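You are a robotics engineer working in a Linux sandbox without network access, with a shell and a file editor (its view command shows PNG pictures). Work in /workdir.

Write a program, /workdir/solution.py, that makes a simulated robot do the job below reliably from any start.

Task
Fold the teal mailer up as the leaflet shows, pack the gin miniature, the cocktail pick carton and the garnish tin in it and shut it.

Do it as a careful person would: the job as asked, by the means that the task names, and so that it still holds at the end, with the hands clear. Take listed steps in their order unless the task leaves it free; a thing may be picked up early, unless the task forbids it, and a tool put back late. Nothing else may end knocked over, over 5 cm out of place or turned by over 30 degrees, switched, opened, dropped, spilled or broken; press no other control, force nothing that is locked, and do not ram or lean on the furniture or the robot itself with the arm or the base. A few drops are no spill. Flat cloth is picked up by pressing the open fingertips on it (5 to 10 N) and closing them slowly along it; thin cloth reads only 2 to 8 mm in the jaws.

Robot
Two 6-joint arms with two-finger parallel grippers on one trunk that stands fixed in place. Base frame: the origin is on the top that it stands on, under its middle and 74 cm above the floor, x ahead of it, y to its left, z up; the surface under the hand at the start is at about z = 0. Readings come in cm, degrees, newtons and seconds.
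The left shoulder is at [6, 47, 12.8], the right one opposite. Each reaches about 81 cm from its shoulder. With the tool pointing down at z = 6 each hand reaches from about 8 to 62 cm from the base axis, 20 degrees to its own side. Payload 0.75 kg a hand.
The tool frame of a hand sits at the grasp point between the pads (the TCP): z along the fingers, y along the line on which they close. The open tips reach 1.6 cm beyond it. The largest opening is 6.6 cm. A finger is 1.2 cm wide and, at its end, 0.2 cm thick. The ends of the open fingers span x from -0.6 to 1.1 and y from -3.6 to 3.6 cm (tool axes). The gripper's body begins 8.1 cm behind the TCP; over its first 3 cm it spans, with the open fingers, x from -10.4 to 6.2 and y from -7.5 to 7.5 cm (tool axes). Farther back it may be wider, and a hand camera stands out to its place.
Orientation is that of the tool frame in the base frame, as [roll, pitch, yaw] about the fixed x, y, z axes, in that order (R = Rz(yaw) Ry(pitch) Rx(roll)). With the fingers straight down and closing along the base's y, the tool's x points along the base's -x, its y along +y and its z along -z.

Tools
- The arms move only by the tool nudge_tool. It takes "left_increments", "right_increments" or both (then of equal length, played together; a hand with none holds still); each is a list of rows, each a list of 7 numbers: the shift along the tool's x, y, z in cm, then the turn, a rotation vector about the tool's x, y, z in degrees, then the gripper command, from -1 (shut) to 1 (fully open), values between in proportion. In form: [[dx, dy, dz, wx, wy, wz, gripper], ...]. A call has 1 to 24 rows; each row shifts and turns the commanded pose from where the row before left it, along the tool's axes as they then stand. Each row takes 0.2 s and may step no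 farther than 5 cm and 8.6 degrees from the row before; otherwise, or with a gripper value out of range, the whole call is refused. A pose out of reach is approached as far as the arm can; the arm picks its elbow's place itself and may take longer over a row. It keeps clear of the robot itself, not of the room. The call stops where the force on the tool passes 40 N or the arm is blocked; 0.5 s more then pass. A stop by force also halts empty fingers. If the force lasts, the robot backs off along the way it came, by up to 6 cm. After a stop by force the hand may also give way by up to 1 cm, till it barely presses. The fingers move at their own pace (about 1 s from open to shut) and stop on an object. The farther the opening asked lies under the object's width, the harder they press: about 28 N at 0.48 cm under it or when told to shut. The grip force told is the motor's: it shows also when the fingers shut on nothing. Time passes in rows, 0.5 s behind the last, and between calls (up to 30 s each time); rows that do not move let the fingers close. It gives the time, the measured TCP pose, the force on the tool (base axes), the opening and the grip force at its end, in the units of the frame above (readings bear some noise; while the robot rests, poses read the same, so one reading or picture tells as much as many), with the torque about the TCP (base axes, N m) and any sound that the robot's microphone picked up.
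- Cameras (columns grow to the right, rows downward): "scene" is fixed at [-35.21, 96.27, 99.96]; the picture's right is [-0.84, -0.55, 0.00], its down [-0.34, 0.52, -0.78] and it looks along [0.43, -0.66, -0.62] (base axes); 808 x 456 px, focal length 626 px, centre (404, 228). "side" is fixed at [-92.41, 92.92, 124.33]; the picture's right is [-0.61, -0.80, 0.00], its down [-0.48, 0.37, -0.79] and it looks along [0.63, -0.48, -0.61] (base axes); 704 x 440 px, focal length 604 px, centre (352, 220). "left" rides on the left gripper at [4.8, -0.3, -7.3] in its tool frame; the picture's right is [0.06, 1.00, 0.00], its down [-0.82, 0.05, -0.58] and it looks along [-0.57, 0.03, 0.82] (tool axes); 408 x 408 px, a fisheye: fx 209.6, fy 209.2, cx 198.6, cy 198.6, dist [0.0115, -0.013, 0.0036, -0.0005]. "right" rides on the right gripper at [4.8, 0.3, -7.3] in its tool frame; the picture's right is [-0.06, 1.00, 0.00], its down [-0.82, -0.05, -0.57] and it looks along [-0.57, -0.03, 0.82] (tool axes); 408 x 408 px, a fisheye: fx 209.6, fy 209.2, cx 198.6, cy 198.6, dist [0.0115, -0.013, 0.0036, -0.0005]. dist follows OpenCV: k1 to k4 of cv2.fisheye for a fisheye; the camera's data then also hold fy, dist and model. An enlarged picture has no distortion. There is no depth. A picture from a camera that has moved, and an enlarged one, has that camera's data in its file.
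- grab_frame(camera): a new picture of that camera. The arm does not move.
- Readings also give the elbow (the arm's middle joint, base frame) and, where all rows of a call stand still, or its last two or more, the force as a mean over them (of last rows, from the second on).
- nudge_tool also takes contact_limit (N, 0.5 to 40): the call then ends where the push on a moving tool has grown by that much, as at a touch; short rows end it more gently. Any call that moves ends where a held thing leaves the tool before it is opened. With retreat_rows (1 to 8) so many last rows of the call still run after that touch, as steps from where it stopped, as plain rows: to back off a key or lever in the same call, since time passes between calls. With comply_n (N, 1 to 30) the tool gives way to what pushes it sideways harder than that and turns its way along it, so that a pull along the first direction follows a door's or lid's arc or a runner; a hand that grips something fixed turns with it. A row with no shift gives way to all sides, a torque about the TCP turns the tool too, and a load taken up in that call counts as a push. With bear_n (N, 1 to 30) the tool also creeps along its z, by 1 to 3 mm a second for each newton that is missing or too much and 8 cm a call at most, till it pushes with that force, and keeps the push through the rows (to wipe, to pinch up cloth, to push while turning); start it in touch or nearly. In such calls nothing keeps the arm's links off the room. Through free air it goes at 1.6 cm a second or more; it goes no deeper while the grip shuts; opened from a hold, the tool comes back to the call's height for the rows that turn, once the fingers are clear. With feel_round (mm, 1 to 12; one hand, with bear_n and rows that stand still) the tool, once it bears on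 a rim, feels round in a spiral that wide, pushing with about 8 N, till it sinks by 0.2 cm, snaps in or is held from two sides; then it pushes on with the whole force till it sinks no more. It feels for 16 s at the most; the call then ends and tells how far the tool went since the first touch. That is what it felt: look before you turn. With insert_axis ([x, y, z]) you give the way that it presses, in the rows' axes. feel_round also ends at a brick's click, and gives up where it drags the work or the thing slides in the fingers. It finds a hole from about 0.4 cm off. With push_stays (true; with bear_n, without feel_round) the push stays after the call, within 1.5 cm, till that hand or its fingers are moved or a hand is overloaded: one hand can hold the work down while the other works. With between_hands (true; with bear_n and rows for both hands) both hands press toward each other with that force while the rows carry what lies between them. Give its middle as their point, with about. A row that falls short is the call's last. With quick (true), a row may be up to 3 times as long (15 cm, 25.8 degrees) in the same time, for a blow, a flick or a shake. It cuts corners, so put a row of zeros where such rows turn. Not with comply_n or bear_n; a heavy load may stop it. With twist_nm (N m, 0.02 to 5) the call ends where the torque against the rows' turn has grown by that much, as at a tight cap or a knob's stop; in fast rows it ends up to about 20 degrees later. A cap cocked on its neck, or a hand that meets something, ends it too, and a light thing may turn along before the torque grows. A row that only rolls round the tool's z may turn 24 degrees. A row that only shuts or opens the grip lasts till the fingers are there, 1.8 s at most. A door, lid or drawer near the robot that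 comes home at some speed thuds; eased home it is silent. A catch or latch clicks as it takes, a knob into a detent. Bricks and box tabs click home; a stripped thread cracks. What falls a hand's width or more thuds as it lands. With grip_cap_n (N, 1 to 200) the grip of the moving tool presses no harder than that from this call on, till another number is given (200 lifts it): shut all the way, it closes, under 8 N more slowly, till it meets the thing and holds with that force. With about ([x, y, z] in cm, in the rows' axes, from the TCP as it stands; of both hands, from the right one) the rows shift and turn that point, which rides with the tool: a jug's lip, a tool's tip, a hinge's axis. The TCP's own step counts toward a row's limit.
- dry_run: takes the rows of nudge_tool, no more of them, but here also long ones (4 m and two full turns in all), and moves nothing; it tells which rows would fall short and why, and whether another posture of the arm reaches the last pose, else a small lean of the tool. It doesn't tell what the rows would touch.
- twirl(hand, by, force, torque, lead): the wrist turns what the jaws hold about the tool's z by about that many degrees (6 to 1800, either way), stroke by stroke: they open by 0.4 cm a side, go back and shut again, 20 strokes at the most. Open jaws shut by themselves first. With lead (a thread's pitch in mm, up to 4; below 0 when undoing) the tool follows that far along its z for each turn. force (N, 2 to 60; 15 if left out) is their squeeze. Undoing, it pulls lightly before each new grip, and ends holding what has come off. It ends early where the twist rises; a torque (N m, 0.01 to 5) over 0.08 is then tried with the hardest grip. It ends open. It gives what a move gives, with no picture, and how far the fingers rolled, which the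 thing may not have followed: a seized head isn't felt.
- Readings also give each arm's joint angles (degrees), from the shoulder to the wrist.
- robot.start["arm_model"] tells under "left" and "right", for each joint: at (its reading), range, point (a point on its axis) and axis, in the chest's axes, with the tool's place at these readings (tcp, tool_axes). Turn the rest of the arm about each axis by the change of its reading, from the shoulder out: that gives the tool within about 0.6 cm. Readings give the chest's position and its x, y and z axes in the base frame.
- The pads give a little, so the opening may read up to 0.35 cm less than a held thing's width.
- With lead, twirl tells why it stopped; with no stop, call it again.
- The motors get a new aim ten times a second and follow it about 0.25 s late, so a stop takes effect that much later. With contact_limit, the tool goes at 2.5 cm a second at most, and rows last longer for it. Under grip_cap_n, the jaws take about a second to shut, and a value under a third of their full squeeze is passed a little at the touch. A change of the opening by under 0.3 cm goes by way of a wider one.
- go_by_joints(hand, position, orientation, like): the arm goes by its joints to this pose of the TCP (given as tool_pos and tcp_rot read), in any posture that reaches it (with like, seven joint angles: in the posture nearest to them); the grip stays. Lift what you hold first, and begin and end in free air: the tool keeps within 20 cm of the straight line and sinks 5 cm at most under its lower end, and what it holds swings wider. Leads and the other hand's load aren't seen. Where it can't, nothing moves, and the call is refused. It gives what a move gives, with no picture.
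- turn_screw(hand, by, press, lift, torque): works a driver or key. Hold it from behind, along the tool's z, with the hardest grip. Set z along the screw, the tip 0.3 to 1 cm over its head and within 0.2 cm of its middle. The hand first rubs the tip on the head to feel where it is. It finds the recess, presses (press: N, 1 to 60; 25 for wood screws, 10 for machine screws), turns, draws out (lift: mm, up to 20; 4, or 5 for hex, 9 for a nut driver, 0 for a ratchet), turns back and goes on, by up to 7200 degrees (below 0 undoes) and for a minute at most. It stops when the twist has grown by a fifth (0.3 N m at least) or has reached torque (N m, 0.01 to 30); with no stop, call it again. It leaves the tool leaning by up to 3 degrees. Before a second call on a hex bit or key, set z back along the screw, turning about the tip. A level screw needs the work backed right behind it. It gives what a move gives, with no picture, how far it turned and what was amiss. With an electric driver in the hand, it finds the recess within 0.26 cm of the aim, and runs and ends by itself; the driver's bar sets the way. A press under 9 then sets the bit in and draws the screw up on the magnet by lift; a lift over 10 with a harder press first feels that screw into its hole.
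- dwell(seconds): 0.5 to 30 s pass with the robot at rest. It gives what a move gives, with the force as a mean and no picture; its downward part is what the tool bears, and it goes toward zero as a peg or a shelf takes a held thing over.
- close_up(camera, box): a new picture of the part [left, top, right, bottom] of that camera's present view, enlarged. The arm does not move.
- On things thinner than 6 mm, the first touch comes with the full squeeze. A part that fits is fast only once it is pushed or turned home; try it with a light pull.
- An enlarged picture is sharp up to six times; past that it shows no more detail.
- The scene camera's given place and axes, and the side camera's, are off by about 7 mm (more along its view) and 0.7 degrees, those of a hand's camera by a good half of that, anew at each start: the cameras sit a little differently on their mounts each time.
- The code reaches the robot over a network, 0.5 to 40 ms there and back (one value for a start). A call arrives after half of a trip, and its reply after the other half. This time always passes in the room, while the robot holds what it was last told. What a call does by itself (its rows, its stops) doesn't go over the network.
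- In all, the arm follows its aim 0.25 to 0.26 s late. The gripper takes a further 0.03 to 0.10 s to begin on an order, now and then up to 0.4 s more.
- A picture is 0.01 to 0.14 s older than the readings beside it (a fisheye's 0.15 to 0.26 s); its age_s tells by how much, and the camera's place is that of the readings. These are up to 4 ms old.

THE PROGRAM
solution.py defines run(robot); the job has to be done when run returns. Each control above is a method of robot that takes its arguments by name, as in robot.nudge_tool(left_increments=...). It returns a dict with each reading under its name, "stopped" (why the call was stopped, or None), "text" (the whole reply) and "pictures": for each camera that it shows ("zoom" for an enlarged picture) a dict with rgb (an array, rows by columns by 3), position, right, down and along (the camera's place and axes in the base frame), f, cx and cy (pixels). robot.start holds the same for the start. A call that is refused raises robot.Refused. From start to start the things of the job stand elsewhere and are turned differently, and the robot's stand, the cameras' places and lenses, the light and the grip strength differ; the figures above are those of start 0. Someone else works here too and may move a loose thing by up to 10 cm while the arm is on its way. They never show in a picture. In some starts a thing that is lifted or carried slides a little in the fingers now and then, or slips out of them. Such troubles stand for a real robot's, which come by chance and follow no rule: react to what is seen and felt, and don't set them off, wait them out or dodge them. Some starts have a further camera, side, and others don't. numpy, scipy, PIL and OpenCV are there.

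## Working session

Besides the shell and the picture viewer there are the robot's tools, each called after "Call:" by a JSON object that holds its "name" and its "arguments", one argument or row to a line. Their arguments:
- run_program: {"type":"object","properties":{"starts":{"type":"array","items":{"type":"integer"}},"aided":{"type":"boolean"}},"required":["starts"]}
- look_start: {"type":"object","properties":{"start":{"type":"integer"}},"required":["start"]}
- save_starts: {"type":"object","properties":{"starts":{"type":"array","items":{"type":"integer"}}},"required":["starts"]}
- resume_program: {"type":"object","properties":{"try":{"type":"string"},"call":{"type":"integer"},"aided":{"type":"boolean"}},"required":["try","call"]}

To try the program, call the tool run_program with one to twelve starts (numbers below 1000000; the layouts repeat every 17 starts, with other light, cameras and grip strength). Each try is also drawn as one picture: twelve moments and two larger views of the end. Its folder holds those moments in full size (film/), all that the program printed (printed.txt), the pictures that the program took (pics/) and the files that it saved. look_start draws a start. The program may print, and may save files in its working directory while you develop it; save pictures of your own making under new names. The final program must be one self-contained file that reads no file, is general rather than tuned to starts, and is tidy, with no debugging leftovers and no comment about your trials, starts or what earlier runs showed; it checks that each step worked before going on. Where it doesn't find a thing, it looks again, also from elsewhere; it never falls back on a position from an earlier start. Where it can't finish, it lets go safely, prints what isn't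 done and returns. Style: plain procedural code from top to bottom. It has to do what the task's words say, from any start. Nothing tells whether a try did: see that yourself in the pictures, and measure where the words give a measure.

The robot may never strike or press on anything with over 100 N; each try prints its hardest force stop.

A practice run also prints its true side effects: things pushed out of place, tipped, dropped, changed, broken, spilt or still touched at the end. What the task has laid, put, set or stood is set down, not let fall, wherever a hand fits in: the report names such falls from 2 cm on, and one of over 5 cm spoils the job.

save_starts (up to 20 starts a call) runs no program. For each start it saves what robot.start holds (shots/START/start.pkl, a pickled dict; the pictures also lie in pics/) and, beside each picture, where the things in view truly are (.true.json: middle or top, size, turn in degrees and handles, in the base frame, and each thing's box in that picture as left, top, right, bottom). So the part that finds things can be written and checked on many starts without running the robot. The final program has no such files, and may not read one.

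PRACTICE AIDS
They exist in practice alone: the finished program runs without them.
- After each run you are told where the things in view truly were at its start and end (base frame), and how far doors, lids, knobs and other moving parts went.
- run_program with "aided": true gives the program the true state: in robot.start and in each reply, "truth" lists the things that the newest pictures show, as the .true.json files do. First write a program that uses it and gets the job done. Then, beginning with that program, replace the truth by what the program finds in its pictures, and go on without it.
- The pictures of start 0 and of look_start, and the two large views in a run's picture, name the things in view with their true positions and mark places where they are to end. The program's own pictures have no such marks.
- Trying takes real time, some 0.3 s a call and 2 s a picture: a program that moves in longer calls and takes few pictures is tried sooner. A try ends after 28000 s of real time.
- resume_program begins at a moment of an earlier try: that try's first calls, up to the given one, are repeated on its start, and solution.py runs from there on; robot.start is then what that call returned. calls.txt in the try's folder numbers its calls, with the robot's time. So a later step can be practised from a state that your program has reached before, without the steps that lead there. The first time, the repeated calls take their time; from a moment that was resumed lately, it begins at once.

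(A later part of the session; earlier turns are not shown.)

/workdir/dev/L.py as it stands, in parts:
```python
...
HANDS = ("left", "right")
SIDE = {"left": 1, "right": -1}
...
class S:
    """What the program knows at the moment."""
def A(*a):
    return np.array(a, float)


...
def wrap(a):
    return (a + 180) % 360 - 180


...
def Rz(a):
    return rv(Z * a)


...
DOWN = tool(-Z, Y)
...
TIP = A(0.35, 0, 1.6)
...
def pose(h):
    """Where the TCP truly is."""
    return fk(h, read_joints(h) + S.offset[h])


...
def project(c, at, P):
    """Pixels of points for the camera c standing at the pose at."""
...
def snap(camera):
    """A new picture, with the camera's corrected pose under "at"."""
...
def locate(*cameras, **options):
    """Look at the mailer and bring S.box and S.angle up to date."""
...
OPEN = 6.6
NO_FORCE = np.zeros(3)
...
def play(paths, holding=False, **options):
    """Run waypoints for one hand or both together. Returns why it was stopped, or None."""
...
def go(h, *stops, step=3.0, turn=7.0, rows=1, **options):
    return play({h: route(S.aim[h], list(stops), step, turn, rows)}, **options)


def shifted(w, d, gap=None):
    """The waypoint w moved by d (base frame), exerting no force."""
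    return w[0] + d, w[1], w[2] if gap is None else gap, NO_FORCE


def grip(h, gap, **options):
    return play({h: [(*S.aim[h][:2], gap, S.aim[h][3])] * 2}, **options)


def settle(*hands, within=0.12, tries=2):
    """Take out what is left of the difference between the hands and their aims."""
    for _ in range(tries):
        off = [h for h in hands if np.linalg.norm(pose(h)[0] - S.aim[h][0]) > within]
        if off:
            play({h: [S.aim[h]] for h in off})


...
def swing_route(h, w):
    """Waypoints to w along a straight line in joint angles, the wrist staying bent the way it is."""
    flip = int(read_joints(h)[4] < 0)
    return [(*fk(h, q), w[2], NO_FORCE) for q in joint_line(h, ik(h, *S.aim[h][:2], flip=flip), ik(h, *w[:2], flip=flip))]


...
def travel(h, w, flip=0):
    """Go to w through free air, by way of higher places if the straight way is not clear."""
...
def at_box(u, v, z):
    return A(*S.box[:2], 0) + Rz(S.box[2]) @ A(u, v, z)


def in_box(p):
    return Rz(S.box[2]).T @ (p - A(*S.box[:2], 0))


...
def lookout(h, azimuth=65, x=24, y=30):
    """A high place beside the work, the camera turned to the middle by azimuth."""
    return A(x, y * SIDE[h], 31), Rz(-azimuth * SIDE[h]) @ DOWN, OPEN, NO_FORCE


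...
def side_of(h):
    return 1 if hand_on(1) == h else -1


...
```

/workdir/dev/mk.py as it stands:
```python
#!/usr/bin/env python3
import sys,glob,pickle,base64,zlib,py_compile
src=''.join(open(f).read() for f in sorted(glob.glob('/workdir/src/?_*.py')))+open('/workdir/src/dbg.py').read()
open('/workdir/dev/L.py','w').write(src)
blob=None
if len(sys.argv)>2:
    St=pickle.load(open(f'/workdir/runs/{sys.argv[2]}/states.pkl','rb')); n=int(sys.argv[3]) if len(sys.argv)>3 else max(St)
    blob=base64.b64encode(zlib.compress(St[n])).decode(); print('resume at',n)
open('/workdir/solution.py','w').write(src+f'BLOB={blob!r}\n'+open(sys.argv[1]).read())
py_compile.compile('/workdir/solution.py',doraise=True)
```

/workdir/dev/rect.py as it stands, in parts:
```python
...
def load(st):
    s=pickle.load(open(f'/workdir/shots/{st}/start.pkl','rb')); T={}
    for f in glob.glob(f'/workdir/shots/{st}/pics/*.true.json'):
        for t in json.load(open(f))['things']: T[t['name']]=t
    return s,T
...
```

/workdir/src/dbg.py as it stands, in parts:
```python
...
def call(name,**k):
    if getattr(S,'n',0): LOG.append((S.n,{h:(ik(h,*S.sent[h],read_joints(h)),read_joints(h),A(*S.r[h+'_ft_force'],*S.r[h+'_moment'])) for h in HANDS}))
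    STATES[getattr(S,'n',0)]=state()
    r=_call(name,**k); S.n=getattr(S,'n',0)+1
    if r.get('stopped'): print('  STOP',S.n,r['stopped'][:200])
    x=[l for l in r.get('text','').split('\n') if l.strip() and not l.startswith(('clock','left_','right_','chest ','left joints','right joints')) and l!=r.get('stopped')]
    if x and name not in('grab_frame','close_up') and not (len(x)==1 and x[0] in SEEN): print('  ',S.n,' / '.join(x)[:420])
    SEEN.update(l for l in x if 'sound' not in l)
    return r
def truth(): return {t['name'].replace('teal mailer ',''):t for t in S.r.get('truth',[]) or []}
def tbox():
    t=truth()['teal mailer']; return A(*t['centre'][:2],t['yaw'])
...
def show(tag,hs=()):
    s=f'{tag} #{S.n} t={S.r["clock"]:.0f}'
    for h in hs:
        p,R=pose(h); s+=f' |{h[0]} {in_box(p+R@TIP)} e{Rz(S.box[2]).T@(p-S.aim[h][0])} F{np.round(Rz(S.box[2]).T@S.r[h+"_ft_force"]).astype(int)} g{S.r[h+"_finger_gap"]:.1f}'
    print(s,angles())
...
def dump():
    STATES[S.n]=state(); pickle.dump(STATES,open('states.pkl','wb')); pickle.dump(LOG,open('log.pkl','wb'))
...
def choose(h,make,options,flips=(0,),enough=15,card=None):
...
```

View /workdir/pics/m.png

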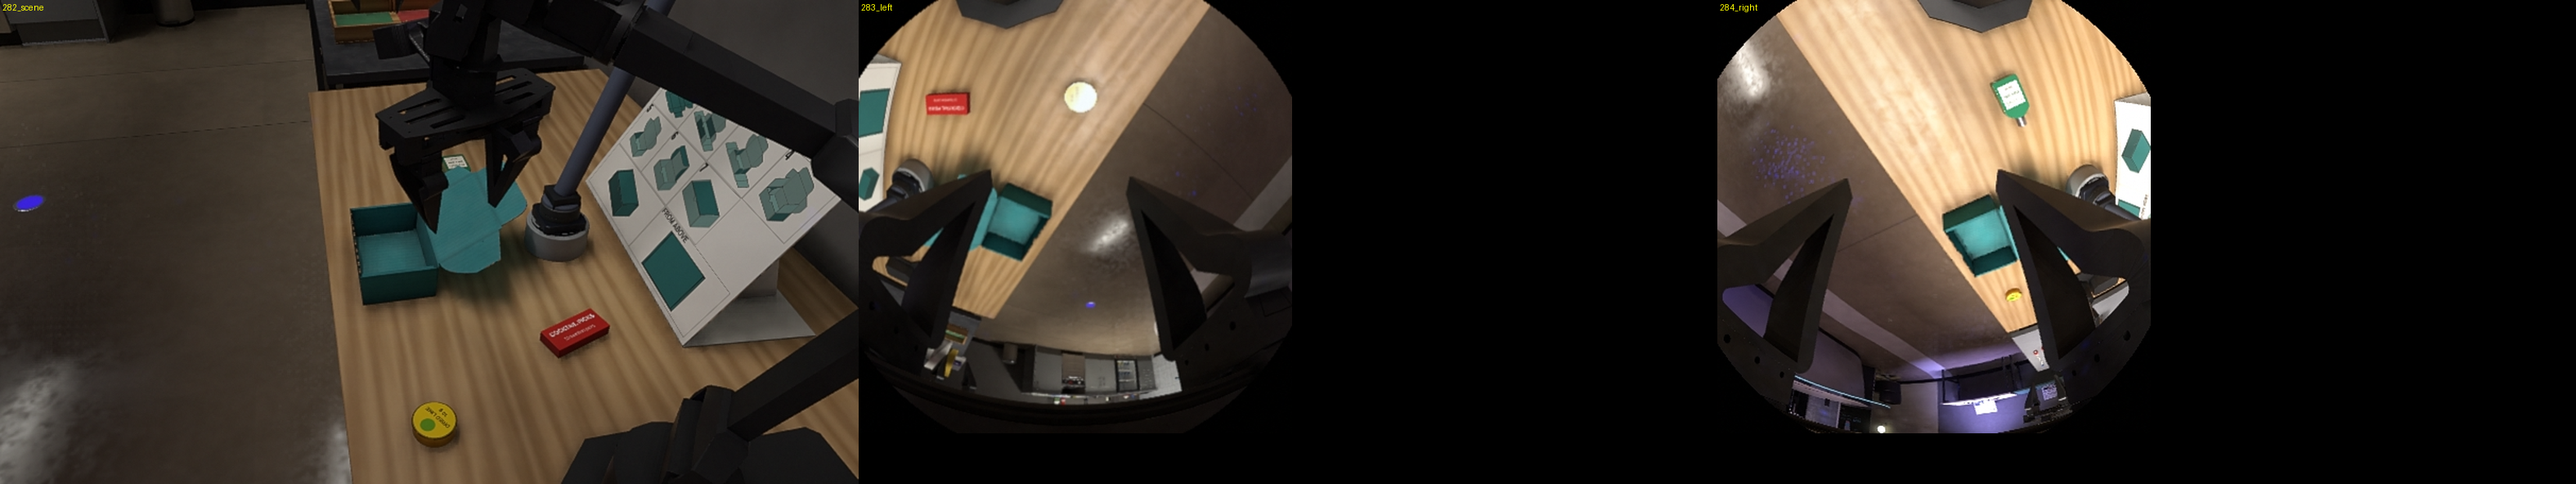

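```bash
cd /workdir; cat dev/rect.py; cat > dev/crops.py <<'E'
import json,glob,numpy as np,cv2
from PIL import Image
rows=[]
for name in ('gin miniature','cocktail pick carton','garnish tin'):
  for cams in (('scene',),('left','right')):
    row=[]
    for st in range(17):
        im=np.zeros((90,90,3),np.uint8)
        for cam in cams:
            fs=glob.glob(f'/workdir/shots/{st}/pics/*{cam}.true.json')
            if not fs: continue
            for t in json.load(open(fs[0]))['things']:
                if t['name']==name:
                    if st==6 and cam=='scene': print(t)
                    b=[v for k,v in t.items() if 'box' in k][0]; I=np.array(Image.open(fs[0].replace('.true.json','.png')).convert('RGB'))
                    cx,cy=(b[0]+b[2])/2,(b[1]+b[3])/2; s=max(b[2]-b[0],b[3]-b[1])*0.75
                    im=cv2.warpAffine(I,np.array([[45/s,0,45-cx*45/s],[0,45/s,45-cy*45/s]]),(90,90))
        row.append(im)
    rows.append(np.hstack(row))
Image.fromarray(np.vstack(rows)).save('/workdir/pics/m.png')
E
python3 dev/crops.py
```

```text
import sys; sys.path.insert(0,'/workdir/dev')
from L import *
import json,glob
from PIL import Image
def load(st):
    s=pickle.load(open(f'/workdir/shots/{st}/start.pkl','rb')); T={}
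    for f in glob.glob(f'/workdir/shots/{st}/pics/*.true.json'):
        for t in json.load(open(f))['things']: T[t['name']]=t
    return s,T
if __name__=='__main__':
  ims=[]
  for st in range(17):
    s,T=load(st); m=T['teal mailer']; S.box=A(*m['centre'][:2],m['yaw'])
    c=s['pictures']['scene']; k=3.0
    Yy,Xx=np.meshgrid(np.arange(60,-60,-1/k),np.arange(60,-25,-1/k))
    P=np.stack([Xx,Yy,0*Xx],-1)
    px=project(c,camera_pose(c),P).astype(np.float32)-.5
    im=cv2.remap(c['rgb'],px[...,0],px[...,1],cv2.INTER_LINEAR)
    def pp(p): return (int((60-p[1])*k),int((60-p[0])*k))
    for n in PANELS: cv2.polylines(im,[np.array([pp(at_box(*p,0)) for p in PANELS[n][3]])],True,(255,255,0))
    for n,col in(('gin miniature',(0,255,0)),('cocktail pick carton',(255,60,60)),('garnish tin',(255,255,255))):
        if n in T:
            t=T[n]; cv2.polylines(im,[np.array([pp(A(*t['centre'])+Rz(t['yaw'])@A(a*t['size'][0]/2,b*t['size'][1]/2,0)) for a,b in((1,1),(1,-1),(-1,-1),(-1,1))])],True,col)
    cv2.circle(im,pp(A(0,0,0)),int(4*k),(255,0,0))
    for h in HANDS: cv2.circle(im,pp(shoulder(h)),int(11*k),(255,0,255))
    cv2.putText(im,str(st),(5,20),0,.7,(255,255,255),2)
    ims.append(im)
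    print(st,[n for n in T if not n.startswith('teal')and n not in('gin miniature','cocktail pick carton','garnish tin')],[ (n[:3],T[n]['centre'][:2]) for n in ('gin miniature','cocktail pick carton','garnish tin') if n in T])
  ims+= [ims[0]*0]*3
  Image.fromarray(np.vstack([np.hstack(ims[i*4:i*4+4]) for i in range(5)])).save('/workdir/pics/m.png')
{'name': 'gin miniature', 'centre': [10.7, -24.0, 1.0], 'size': [4.6, 9.1, 2.0], 'yaw': 2.0, 'tilt': 0, 'foot_top_z': [0.0, 2.0], 'box': [415, 145, 443, 176]}Traceback (most recent call last):
  File "/workdir/dev/crops.py", line 15, in <module>
    b=[v for k,v in t.items() if 'box' in k][0]; I=np.array(Image.open(fs[0].replace('.true.json','.png')).convert('RGB'))
      ~~~~~~~~~~~~~~~~~~~~~~~~~~~~~~~~~~~~~~^^^
IndexError: list index out of range
```

View /workdir/pics/m.png

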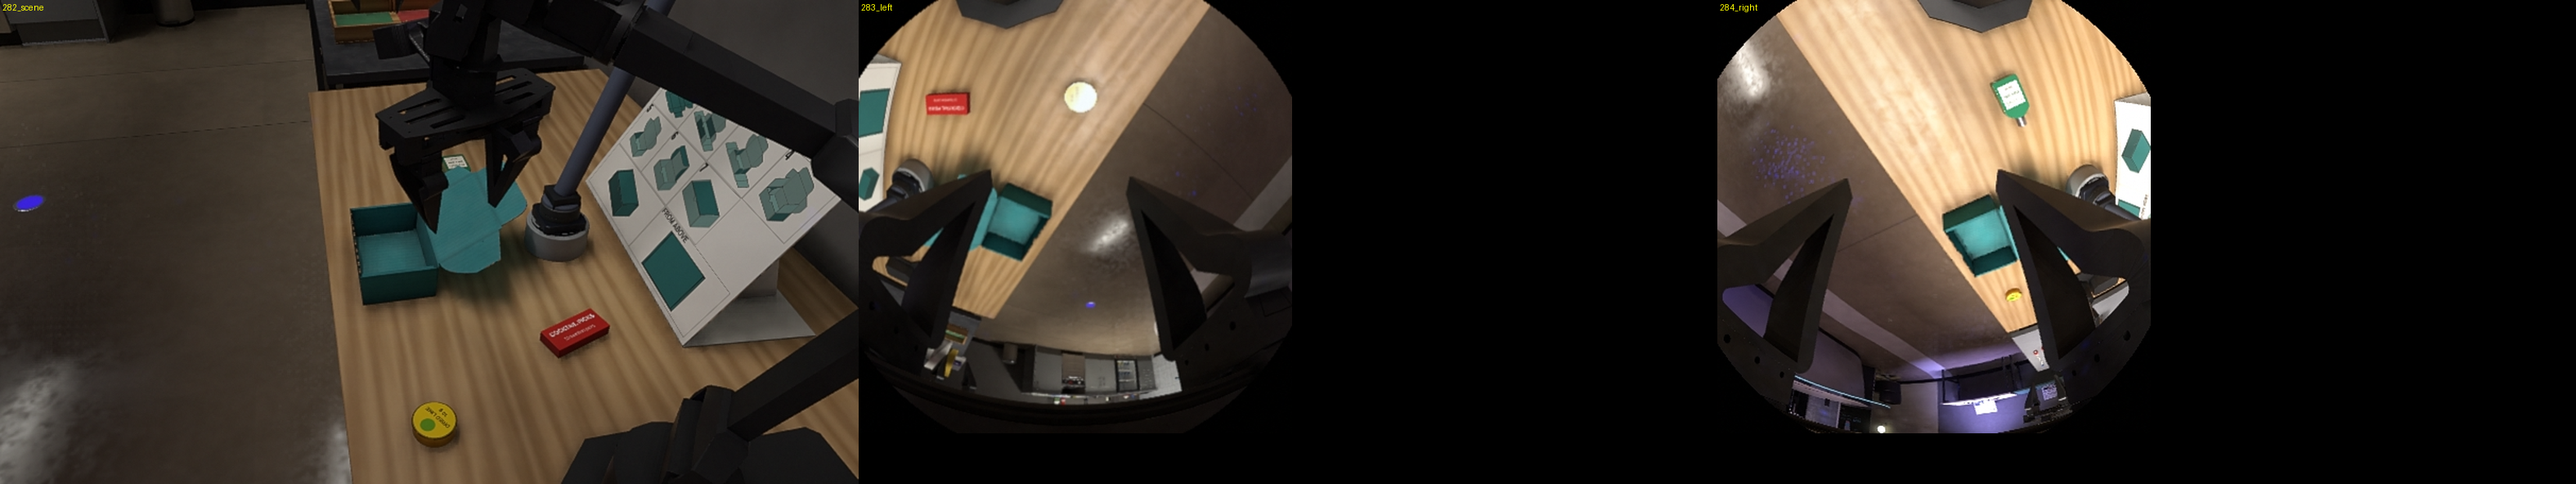

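```bash
cd /workdir; sed -i "s/if t\['name'\]==name:/if t['name']==name and 'box' in t:/" dev/crops.py; python3 dev/crops.py >/dev/null && python3 - <<'E'
import json,glob
for st in range(17):
    T={}
    for f in glob.glob(f'/workdir/shots/{st}/pics/*.true.json'):
        for t in json.load(open(f))['things']: T[t['name']]=t
    print(st,[(n[:3],T[n]['centre'][:2],T[n]['yaw'],T[n]['size']) for n in ('gin miniature','cocktail pick carton','garnish tin') if n in T],T['teal mailer']['size'])
E
```

```text
0 [('gin', [1.9, 22.0], -172.0, [4.6, 9.1, 2.0]), ('coc', [25.9, -45.3], -161.0, [9.0, 4.0, 1.7]), ('gar', [25.8, -33.7], -36.0, [5.4, 5.4, 1.8])] [17.1, 10.7, 0.2]
1 [('gin', [2.7, 14.6], -138.0, [4.6, 9.1, 2.0]), ('coc', [23.4, -37.0], 16.0, [9.0, 4.0, 1.7]), ('gar', [23.6, -52.0], 48.0, [5.4, 5.4, 1.8])] [17.1, 10.7, 0.2]
2 [('gin', [5.4, -31.6], -175.0, [4.6, 9.1, 2.0]), ('coc', [18.0, 31.0], -178.0, [9.0, 4.0, 1.7]), ('gar', [24.2, 19.9], -40.0, [5.4, 5.4, 1.8])] [17.1, 10.7, 0.2]
3 [('gin', [4.6, -26.3], 116.0, [4.6, 9.1, 2.0]), ('coc', [12.7, 31.3], -95.0, [9.0, 4.0, 1.7]), ('gar', [26.5, 34.9], -164.0, [5.4, 5.4, 1.8])] [17.1, 10.7, 0.2]
4 [('gin', [30.1, -28.4], 151.0, [4.6, 9.1, 2.0]), ('coc', [35.3, 27.5], -45.0, [9.0, 4.0, 1.7]), ('gar', [7.7, 33.7], -108.0, [5.4, 5.4, 1.8])] [17.1, 10.7, 0.2]
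5 [('gin', [28.0, -26.6], 42.0, [4.6, 9.1, 2.0]), ('coc', [8.3, 22.2], -11.0, [9.0, 4.0, 1.7]), ('gar', [18.1, 36.9], -39.0, [5.4, 5.4, 1.8])] [17.1, 10.7, 0.2]
6 [('gin', [10.7, -24.0], 2.0, [4.6, 9.1, 2.0]), ('coc', [4.9, 20.5], -161.0, [9.0, 4.0, 1.7]), ('gar', [26.8, 31.4], -58.0, [5.4, 5.4, 1.8])] [17.1, 10.7, 0.2]
7 [('gin', [15.1, -27.8], 159.0, [4.6, 9.1, 2.0]), ('coc', [28.3, 42.3], 16.0, [9.0, 4.0, 1.7]), ('gar', [29.8, 32.3], 86.0, [5.4, 5.4, 1.8])] [17.1, 10.7, 0.2]
8 [('gin', [32.2, -26.7], -173.0, [4.6, 9.1, 2.0]), ('coc', [17.8, 33.8], -169.0, [9.0, 4.0, 1.7]), ('gar', [22.1, 43.2], -150.0, [5.4, 5.4, 1.8])] [17.1, 10.7, 0.2]
9 [('gin', [18.9, -25.9], -165.0, [4.6, 9.1, 2.0]), ('coc', [1.8, 19.8], 39.0, [9.0, 4.0, 1.7]), ('gar', [16.2, 33.3], 33.0, [5.4, 5.4, 1.8])] [17.1, 10.7, 0.2]
10 [('gin', [28.1, -25.4], -53.0, [4.6, 9.1, 2.0]), ('coc', [18.9, 35.3], -68.0, [9.0, 4.0, 1.7]), ('gar', [30.7, 33.8], 39.0, [5.4, 5.4, 1.8])] [17.1, 10.7, 0.2]
11 [('gin', [4.4, -24.8], -37.0, [4.6, 9.1, 2.0]), ('coc', [4.9, 29.5], 106.0, [9.0, 4.0, 1.7]), ('gar', [20.1, 25.2], -96.0, [5.4, 5.4, 1.8])] [17.1, 10.7, 0.2]
12 [('gin', [4.1, -30.8], -63.0, [4.6, 9.1, 2.0]), ('coc', [25.3, 19.9], 121.0, [9.0, 4.0, 1.7]), ('gar', [7.9, 32.2], -118.0, [5.4, 5.4, 1.8])] [17.1, 10.7, 0.2]
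13 [('gin', [3.3, -22.0], 25.0, [4.6, 9.1, 2.0]), ('coc', [24.9, 30.1], 19.0, [9.0, 4.0, 1.7]), ('gar', [11.5, 34.1], 100.0, [5.4, 5.4, 1.8])] [17.1, 10.7, 0.2]
14 [('gin', [17.7, -25.8], 13.0, [4.6, 9.1, 2.0]), ('coc', [27.1, 38.0], -133.0, [9.0, 4.0, 1.7]), ('gar', [13.5, 35.1], -170.0, [5.4, 5.4, 1.8])] [17.1, 10.7, 0.2]
15 [('gin', [24.6, -23.8], 168.0, [4.6, 9.1, 2.0]), ('coc', [12.7, 60.5], -68.0, [9.0, 4.0, 1.7]), ('gar', [25.6, 55.1], 76.0, [5.4, 5.4, 1.8])] [17.1, 10.7, 0.2]
16 [('gin', [10.2, -24.8], 82.0, [4.6, 9.1, 2.0]), ('coc', [15.2, 22.3], 10.0, [9.0, 4.0, 1.7]), ('gar', [3.3, 22.5], 111.0, [5.4, 5.4, 1.8])] [17.1, 10.7, 0.2]
```

View /workdir/pics/m.png

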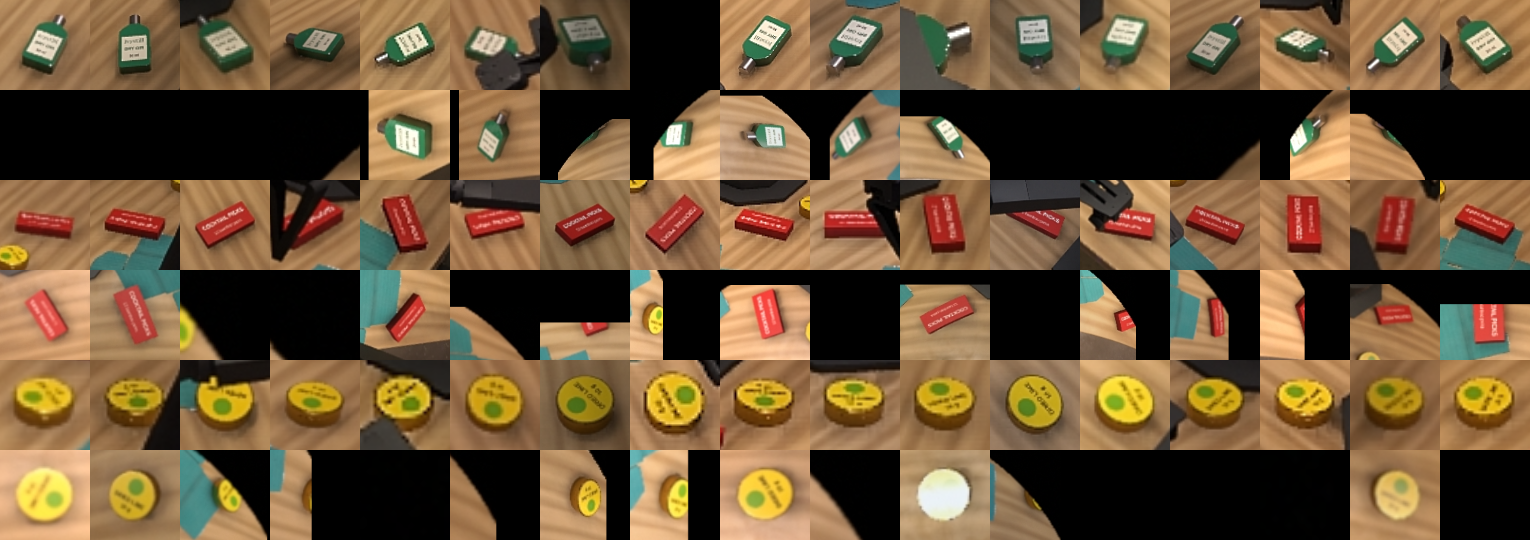

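```bash
cd /workdir; python3 - <<'E'
s=open('src/dbg.py').read()
s=s.replace("    SEEN.update(l for l in x if 'sound' not in l)","    SEEN.update(l for l in x if 'sound' not in l)\n    for l in r.get('text','').split('\\n'):\n        if any(w in l for w in('click','sound','heard','thud')): print('  SOUND',S.n,l[:120])")
s+='''
DATA=[]
def keep(c,tag):
    DATA.append((tag,{k:v for k,v in c.items() if k not in('teal','found')},truth(),{h:pose(h) for h in HANDS},S.box.copy(),dict(S.angle))); pickle.dump(DATA,open('data.pkl','wb'))
'''
open('src/dbg.py','w').write(s)
E
cat > src/f_pack.py <<'E'


# ---------------------------------------------------------------- packing
# An item's place is (x, y, heading of its long axis).

GIN, CARTON, TIN = "gin miniature", "cocktail pick carton", "garnish tin"
WIDTH = {GIN: 4.6, CARTON: 4.0, TIN: 5.4}
HEIGHT = {GIN: 2.0, CARTON: 1.7, TIN: 1.8}
GRIP_AT = {GIN: -0.7, CARTON: 0.0, TIN: 0.0}


def see_item(name, h):
    c = snap(h); keep(c, 'look ' + name)
    t = truth().get(name) or S.T0[name]
    return A(*t['centre'][:2], t['yaw'] + (90 if name == GIN else 0))


def over_item(name, place, turn, z, gap):
    """The waypoint for upright fingers on both sides of an item whose underside is at z."""
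    R = Rz(place[2] + turn) @ DOWN
    return A(*place[:2], z + 0.4) + Rz(place[2]) @ X * GRIP_AT[name] - R @ TIP, R, gap, NO_FORCE


def pick(name, h):
    turns = range(0, 360, 30) if name == TIN else (0, 180)
    place = S.item[name]
    turns = sorted(turns, key=lambda t: abs(wrap(place[2] + t + 45 * SIDE[h])))
    turn, _ = choose(h, lambda t: [over_item(name, place, t, z, OPEN) for z in (0, 9)], turns)
    travel(h, over_item(name, place, turn, 9, OPEN))
    play({h: [S.aim[h]]})
    place = see_item(name, h)
    go(h, over_item(name, place, turn, 2.6, OPEN))
    settle(h)
    see_item(name, h)
    go(h, over_item(name, place, turn, 0, OPEN), step=1)
    grip(h, 0)
    show('gripped', [h]); print(truth().get(name, {}).get('centre'))
    go(h, over_item(name, place, turn, 3.5, 0), holding=True)
    return turn


def put_in(name, h, turn, u, z):
    s = side_of(h)

    def over(u, z, gap=0.0):
        return over_item(name, A(*at_box(u, 0.3, 0)[:2], S.box[2] - 90 - turn), turn, z, gap)

    play({h: swing_route(h, over(20 * s, 3.5))}, holding=True)
    go(h, over(15 * s, 7), over(u, 7), holding=True)
    settle(h)
    keep(locate(h)[0], 'held ' + name); print(S.box, tbox())
    go(h, over(u, 6))
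    settle(h)
    go(h, over(u, z + 1), step=1.5)
    go(h, over(u, z - 0.1), rows=3)
    show('down', [h])
    grip(h, WIDTH[name] + 0.6)
    go(h, shifted(S.aim[h], Z * 8), step=2)
    grip(h, OPEN)
    keep(snap(h), 'packed ' + name); t = truth().get(name); print(t and (in_box(A(*t['centre'])), t['yaw'], t['tilt']))
E
cat > dev/e24.py <<'E'
def main():
    S.angle.update({'lid':-52,'back':86})
    for v in locate('left','right'): keep(v,'tray')
    print(S.box,tbox(),S.angle)
    call('grab_frame',camera='scene'); S.T0=truth(); S.item={n:A(*S.T0[n]['centre'][:2],S.T0[n]['yaw']+(90 if n==GIN else 0)) for n in WIDTH}
    for name,h,u,z in((GIN,'right',-2.8,0.16),(CARTON,'left',3.0,0.16),(TIN,'left',2.8,1.86)):
        turn=pick(name,h); put_in(name,h,turn,u,z); travel(h,lookout(h))
    call('grab_frame',camera='scene'); show('end')
E
python3 dev/mk.py dev/e24.py 041_start6 238 && python3 dev/mock.py 6 | tail
```

```text
resume at 238
[10.7, -24.0, 1.0]
[26.11  1.31 88.5 ] [ 23.4   2.9 109. ]
(array([-25.7 ,  14.74,   1.  ]), 2.0, 0)
[4.9, 20.5, 0.9]
[26.11  1.31 88.5 ] [ 23.4   2.9 109. ]
(array([18.63, 21.7 ,  0.9 ]), -161.0, 0)
[26.8, 31.4, 0.9]
[26.11  1.31 88.5 ] [ 23.4   2.9 109. ]
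(array([30.1,  0.1,  0.9]), -58.0, 0)
mock ok t= 77 calls 317
```

Call:
{"name": "resume_program", "arguments": {
  "try": "041_start6",
  "call": 238,
  "aided": true
}}

```text
start 6: the program ran to its end; ended at 483 s after 76 calls; force stops 1, the hardest at 57 N; side effects: none; picture: runs/042_start6/film.png
truly, at the start (base frame, cm): teal mailer middle [23.4, 2.9, 0.1], turned 109.0 degrees; gin miniature middle [10.7, -24.0, 1.0], turned 2.0 degrees; teal mailer inside top [23.0, 2.7, 0.2], turned 109.0 degrees; cocktail pick carton middle [4.9, 20.5, 0.9], turned -161.0 degrees; garnish tin middle [26.8, 31.4, 0.9], turned -58.0 degrees; teal mailer left outer wall middle [27.0, -7.8, 0.1], turned to -0.0 degrees (shut 90.0, open 0.0); teal mailer left front ear middle [34.2, -4.7, 0.1], turned to -0.0 degrees (shut 90.0, open 0.0); teal mailer front wall middle [30.9, 5.4, 0.1], turned to 0.0 degrees (shut 90.0, open 0.0); teal mailer left wall top middle [27.9, -10.6, 0.1], turned to 0.0 degrees (shut 90.0, open 0.0); teal mailer left inner wall middle [28.8, -13.4, 0.1], turned to 0.0 degrees (shut 90.0, open 0.0); teal mailer left back ear middle [19.3, -9.8, 0.1], turned to 0.0 degrees (shut 90.0, open 0.0); teal mailer back wall middle [15.7, 0.3, 0.1], turned to -0.0 degrees (shut 90.0, open 0.0); teal mailer right front ear middle [27.4, 15.5, 0.1], turned to -0.0 degrees (shut 90.0, open 0.0); teal mailer right outer wall middle [19.7, 13.6, 0.1], turned to -0.0 degrees (shut 90.0, open 0.0); teal mailer left lid wing middle [11.2, -11.6, 0.1], turned to 0.0 degrees (shut 90.0, open 0.0); teal mailer lid middle [8.2, -2.3, 0.1], turned to -0.0 degrees (shut 90.0, open 0.0)
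truly, at the end (base frame, cm): teal mailer middle [27.1, -0.2, 0.1], turned 89.0 degrees; gin miniature middle [26.7, -3.2, 1.2], turned -91.0 degrees; teal mailer inside top [26.7, -0.2, 0.2], turned 89.0 degrees; cocktail pick carton middle [26.4, 2.9, 1.1], turned 179.0 degrees; garnish tin middle [25.6, 30.7, 0.9], turned -58.0 degrees; teal mailer left lid wing middle [16.3, -9.8, 8.1], turned to -4.1 degrees (shut 90.0, open 0.0); teal mailer right lid wing middle [16.4, 9.7, 7.8], turned to -13.5 degrees (shut 90.0, open 0.0); teal mailer right wall top middle [27.2, 8.2, 5.5], turned to 86.7 degrees (shut 90.0, open 0.0); teal mailer left wall top middle [26.9, -8.6, 5.5], turned to 85.6 degrees (shut 90.0, open 0.0); teal mailer right outer wall middle [27.2, 8.4, 2.8], turned to 89.5 degrees (shut 90.0, open 0.0); teal mailer right back ear middle [23.9, 8.2, 2.9], turned to 89.5 degrees (shut 90.0, open 0.0); teal mailer right inner wall middle [27.2, 7.9, 2.9], turned to 92.5 degrees (shut 90.0, open 0.0); teal mailer left outer wall middle [26.9, -8.8, 2.8], turned to 89.5 degrees (shut 90.0, open 0.0); teal mailer left back ear middle [23.7, -8.5, 2.9], turned to 89.5 degrees (shut 90.0, open 0.0); teal mailer left inner wall middle [26.9, -8.3, 2.9], turned to 93.6 degrees (shut 90.0, open 0.0); teal mailer left front ear middle [29.9, -8.6, 2.6], turned to 89.5 degrees (shut 90.0, open 0.0)
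truly, parts that move: teal mailer left outer wall turns from 90 (shut) to 0 (open) degrees: -0 at the start, -0 to 90.6 on the way, 89.5 at the end; teal mailer left front ear turns from 90 (shut) to 0 (open) degrees: -0 at the start, -0 to 95.7 on the way, 89.5 at the end; teal mailer front wall turns from 90 (shut) to 0 (open) degrees: 0 at the start, 0 to 90.9 on the way, 90.1 at the end; teal mailer left wall top turns from 90 (shut) to 0 (open) degrees: 0 at the start, 0 to 101.2 on the way, 85.6 at the end; teal mailer left inner wall turns from 90 (shut) to 0 (open) degrees: 0 at the start, 0 to 96.9 on the way, 93.6 at the end; teal mailer left back ear turns from 90 (shut) to 0 (open) degrees: 0 at the start, 0 to 96.4 on the way, 89.5 at the end; teal mailer back wall turns from 90 (shut) to 0 (open) degrees: -0 at the start, -0 to 86.5 on the way, 84.6 at the end; teal mailer right front ear turns from 90 (shut) to 0 (open) degrees: -0 at the start, -0 to -0 on the way, -0 at the end
[26.6  -0.01 90.21] [27.1  0.1 89. ] {'front': np.float64(91.12143035869222), ('front ear', 1): np.float64(88.28142523208538), ('front ear', -1): np.float64(89.34703214652356), 'back': np.float64(81.36597325419203), 'lid': np.float64(-50.260710120880375), ('back ear', 1): np.float64(79.51715903730698), ('back ear', -1): np.float64(82.78816188633499), ('outer', 1): np.float64(86.25361604583902), ('top', 1): np.float64(65.21561115162311), ('inner', 1): np.float64(85.72222299781258), ('outer', -1): np.float64(85.36285059517226), ('top', -1): np.float64(87.55550708668484), ('inner', -1): np.float64(96.10585073926457)}
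gripped #248 t=411 |r [-24.59  15.97   0.34] e[ 0.05  0.01 -0.06] F[ 6 -2  0] g4.5 F=90 B=85 L=-54 lfe=90 lbe=90 lo=90 lt=86 li=94 lw=-4 rw=-14 M[27.1, 0.1, 0.1]y89t0
[10.7, -23.9, 1.0]
[26.61  0.03 90.12] [27.1  0.1 89. ]
down #258 t=422 |r [-2.84  1.    0.36] e[-0.03  0.   -0.1 ] F[2 0 4] g4.5 F=90 B=85 L=-54 lfe=90 lbe=90 lo=90 lt=86 li=94 rbe=90 ro=90 ri=92 M[27.1, 0.1, 0.1]y89t0
(array([-3.33, -0.18,  1.2 ]), -91.0, 0)
gripped #272 t=439 |l [20.39 21.66  0.48] e[-0.1  -0.01  0.08] F[ 4 -1  0] g3.8 F=90 B=85 L=-54 lw=-4 rbe=90 ro=90 rt=87 ri=92 rw=-14 M[27.1, -0.2, 0.1]y89t0
[4.9, 20.2, 0.9]
[26.63 -0.26 89.64] [27.1 -0.2 89. ]
down #283 t=450 |l [3.02 0.24 0.69] e[ 0.02 -0.06  0.23] F[ 0 -1  8] g3.8 F=90 B=85 lfe=90 lbe=90 lo=90 lt=86 li=94 rbe=90 ro=90 rt=87 ri=92 M[27.1, -0.2, 0.1]y89t0
(array([2.96, 0.25, 1.1 ]), 179.0, 0)
  STOP 296 stopped in row 3 (left hand): the force on the tool passed its limit at 57 N (the readings are from after the stop); the commanded pose is now the measured one
   296 stops so far: 1, the hardest at 57 N
gripped #297 t=465 |l [31.62  0.06  1.93] e[ 0.08 -0.21  0.14] F[ 0 -1  4] g0.0 F=90 B=85 L=-54 lo=90 lt=86 lw=-4 rbe=90 ro=90 rt=87 ri=92 rw=-14 M[27.1, -0.2, 0.1]y89t0
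[25.6, 30.6, 0.9]
[26.51 -0.09 89.96] [27.1 -0.2 89. ]
down #308 t=476 |l [2.74 0.23 2.14] e[-0.06 -0.08 -0.02] F[-2 -1  3] g0.0 F=90 B=85 lfe=90 lbe=90 lo=90 lt=86 li=94 rbe=90 ro=90 rt=87 ri=92 M[27.1, -0.2, 0.1]y89t0
(array([30.79,  0.93,  0.9 ]), -58.0, 0)
end #314 t=483 lfe=90 lbe=90 lo=90 lt=86 li=94 lw=-4 rbe=90 ro=90 rt=87 ri=92 rw=-14 M[27.1, -0.2, 0.1]y89t0
```

```bash
cd /workdir; cat > dev/dv.py <<'E'
import pickle,sys,numpy as np,cv2
from PIL import Image
D=pickle.load(open(f'/workdir/runs/{sys.argv[1]}/data.pkl','rb')); pat=sys.argv[2] if len(sys.argv)>2 else ''
ims=[]
for tag,c,*_ in D:
    if pat in tag and c['rgb'].shape[0]==408:
        im=c['rgb'].copy(); cv2.putText(im,tag,(5,20),0,.5,(255,255,0),1); ims.append(im)
n=5; ims+=[ims[0]*0]*(-len(ims)%n)
Image.fromarray(np.vstack([np.hstack(ims[i:i+n]) for i in range(0,len(ims),n)])).save('/workdir/pics/m.png')
E
python3 dev/dv.py 042_start6
```

```text
(no output)
```

View /workdir/pics/m.png

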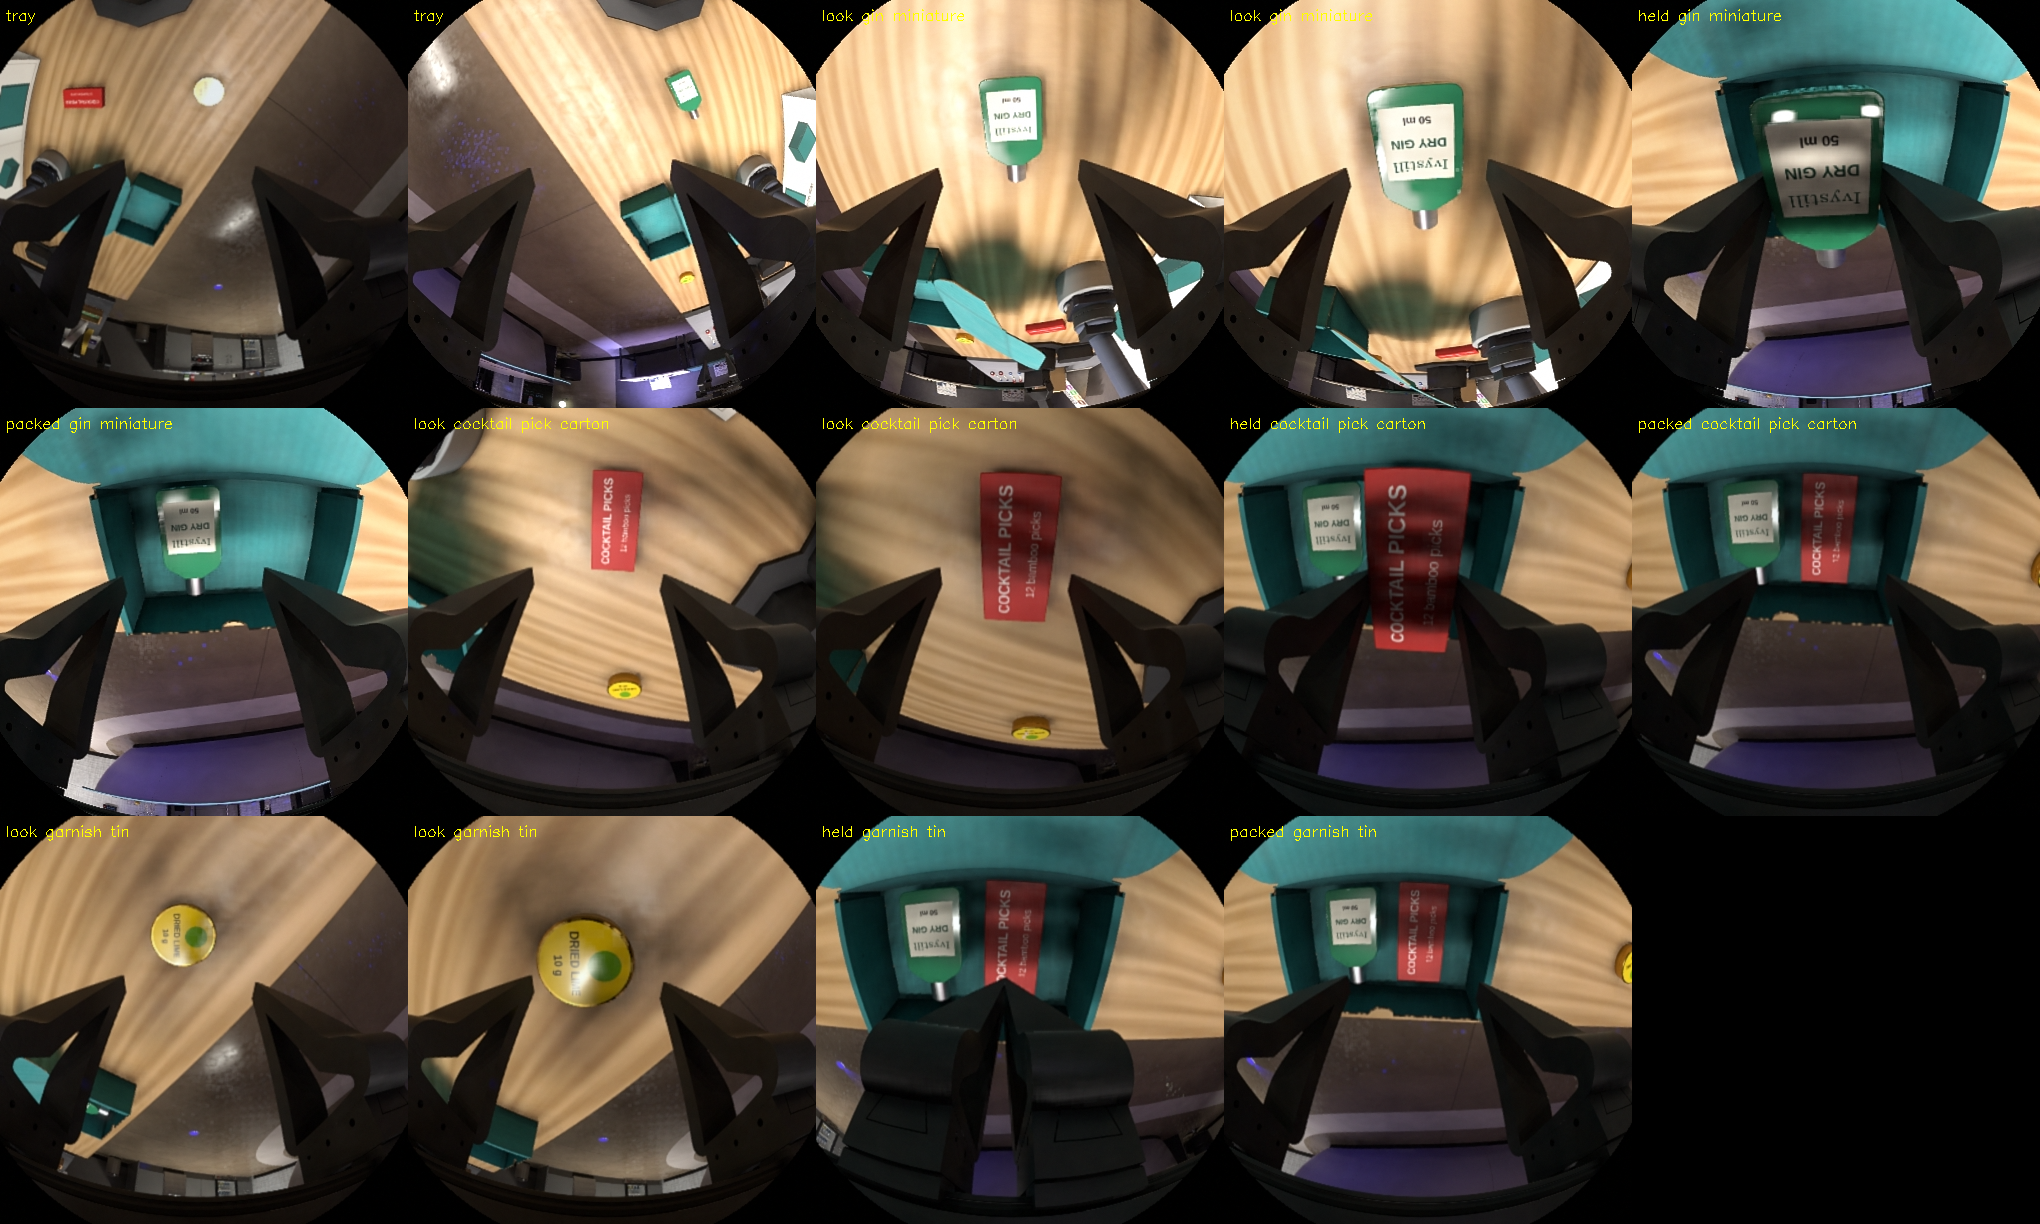

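```bash
cd /workdir; cat > dev/hue.py <<'E'
from rect import *
# hue statistics per item over all saved start pictures
for name in ('gin miniature','cocktail pick carton','garnish tin','wood','teal'):
    out=[]
    for st in range(17):
        s,T=load(st)
        for cam,c in s['pictures'].items():
            if name in('wood','teal'):
                hsv=cv2.cvtColor(c['rgb'].astype(np.float32)/255,cv2.COLOR_RGB2HSV); H,Sa,V=hsv.transpose(2,0,1)
                k=(V>.35)&(Sa>.2)&(((H>10)&(H<50)) if name=='wood' else ((H>160)&(H<210)))
                if k.sum()>3000: out.append([*np.percentile(H[k],[5,50,95]),*np.percentile(Sa[k],[5,50,95])])
                continue
            for f in glob.glob(f'/workdir/shots/{st}/pics/*{cam}.true.json'):
                for t in json.load(open(f))['things']:
                    if t['name']==name and 'box' in t:
                        b=t['box']; w=c['rgb'][max(0,b[1]):b[3],max(0,b[0]):b[2]]
                        if w.size<600: continue
                        H,Sa,V=cv2.cvtColor(w.astype(np.float32)/255,cv2.COLOR_RGB2HSV).transpose(2,0,1); H=np.where(H>300,H-360,H)
                        lo,hi={'g':(90,170),'c':(-30,14)}[name[0]] if name!='garnish tin' else (40,75)
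                        k=(H>lo)&(H<hi)&(Sa>.3)&(V>.15)
                        if k.sum()>80: out.append([*np.percentile(H[k],[5,50,95]),*np.percentile(Sa[k],[5,50,95])])
    out=np.array(out); print(name,len(out),'\n min',out.min(0),'\n med',np.median(out,0),'\n max',out.max(0))
D=pickle.load(open('/workdir/runs/042_start6/data.pkl','rb'))
c=D[3][1]; t=D[3][2]['gin miniature']; k=40
Xx,Yy=np.meshgrid(np.arange(-6,6,1/k),np.arange(-4,4,1/k)); P=np.stack([Xx,Yy,0*Xx],-1)@Rz(t['yaw']+90).T+A(*t['centre'][:2],1.6)
px=project(c,c['at'],P).astype(np.float32)-.5; im=cv2.remap(c['rgb'],px[...,0],px[...,1],cv2.INTER_LINEAR); im[::k,:]=0; im[:,::k]=0
Image.fromarray(im).save('/workdir/pics/m.png')
E
cd dev; python3 hue.py
```

```text
gin miniature 35 
 min [ 90.34 106.96 133.71   0.3    0.31   0.49] 
 med [ 95.52 137.5  145.95   0.33   0.47   0.6 ] 
 max [112.2  152.14 157.38   0.39   0.57   0.71]
cocktail pick carton 49 
 min [-1.56  0.    8.3   0.36  0.61  0.65] 
 med [ 2.33  3.7  10.91  0.48  0.77  0.91] 
 max [ 3.94  5.5  12.61  0.73  0.85  1.  ]
garnish tin 43 
 min [40.39 42.32 56.87  0.32  0.45  0.55] 
 med [41.82 46.59 62.29  0.68  0.83  1.  ] 
 max [43.94 54.59 67.87  0.79  0.91  1.  ]
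wood 68 
 min [13.33 26.15 29.03  0.2   0.31  0.41] 
 med [24.99 29.45 31.76  0.29  0.45  0.53] 
 max [33.56 35.81 37.96  0.44  0.54  0.6 ]
teal 60 
 min [162.22 164.4  166.07   0.21   0.43   0.47] 
 med [170.65 174.8  176.5    0.38   0.47   0.5 ] 
 max [186.52 188.06 201.29   0.48   0.57   0.6 ]
```

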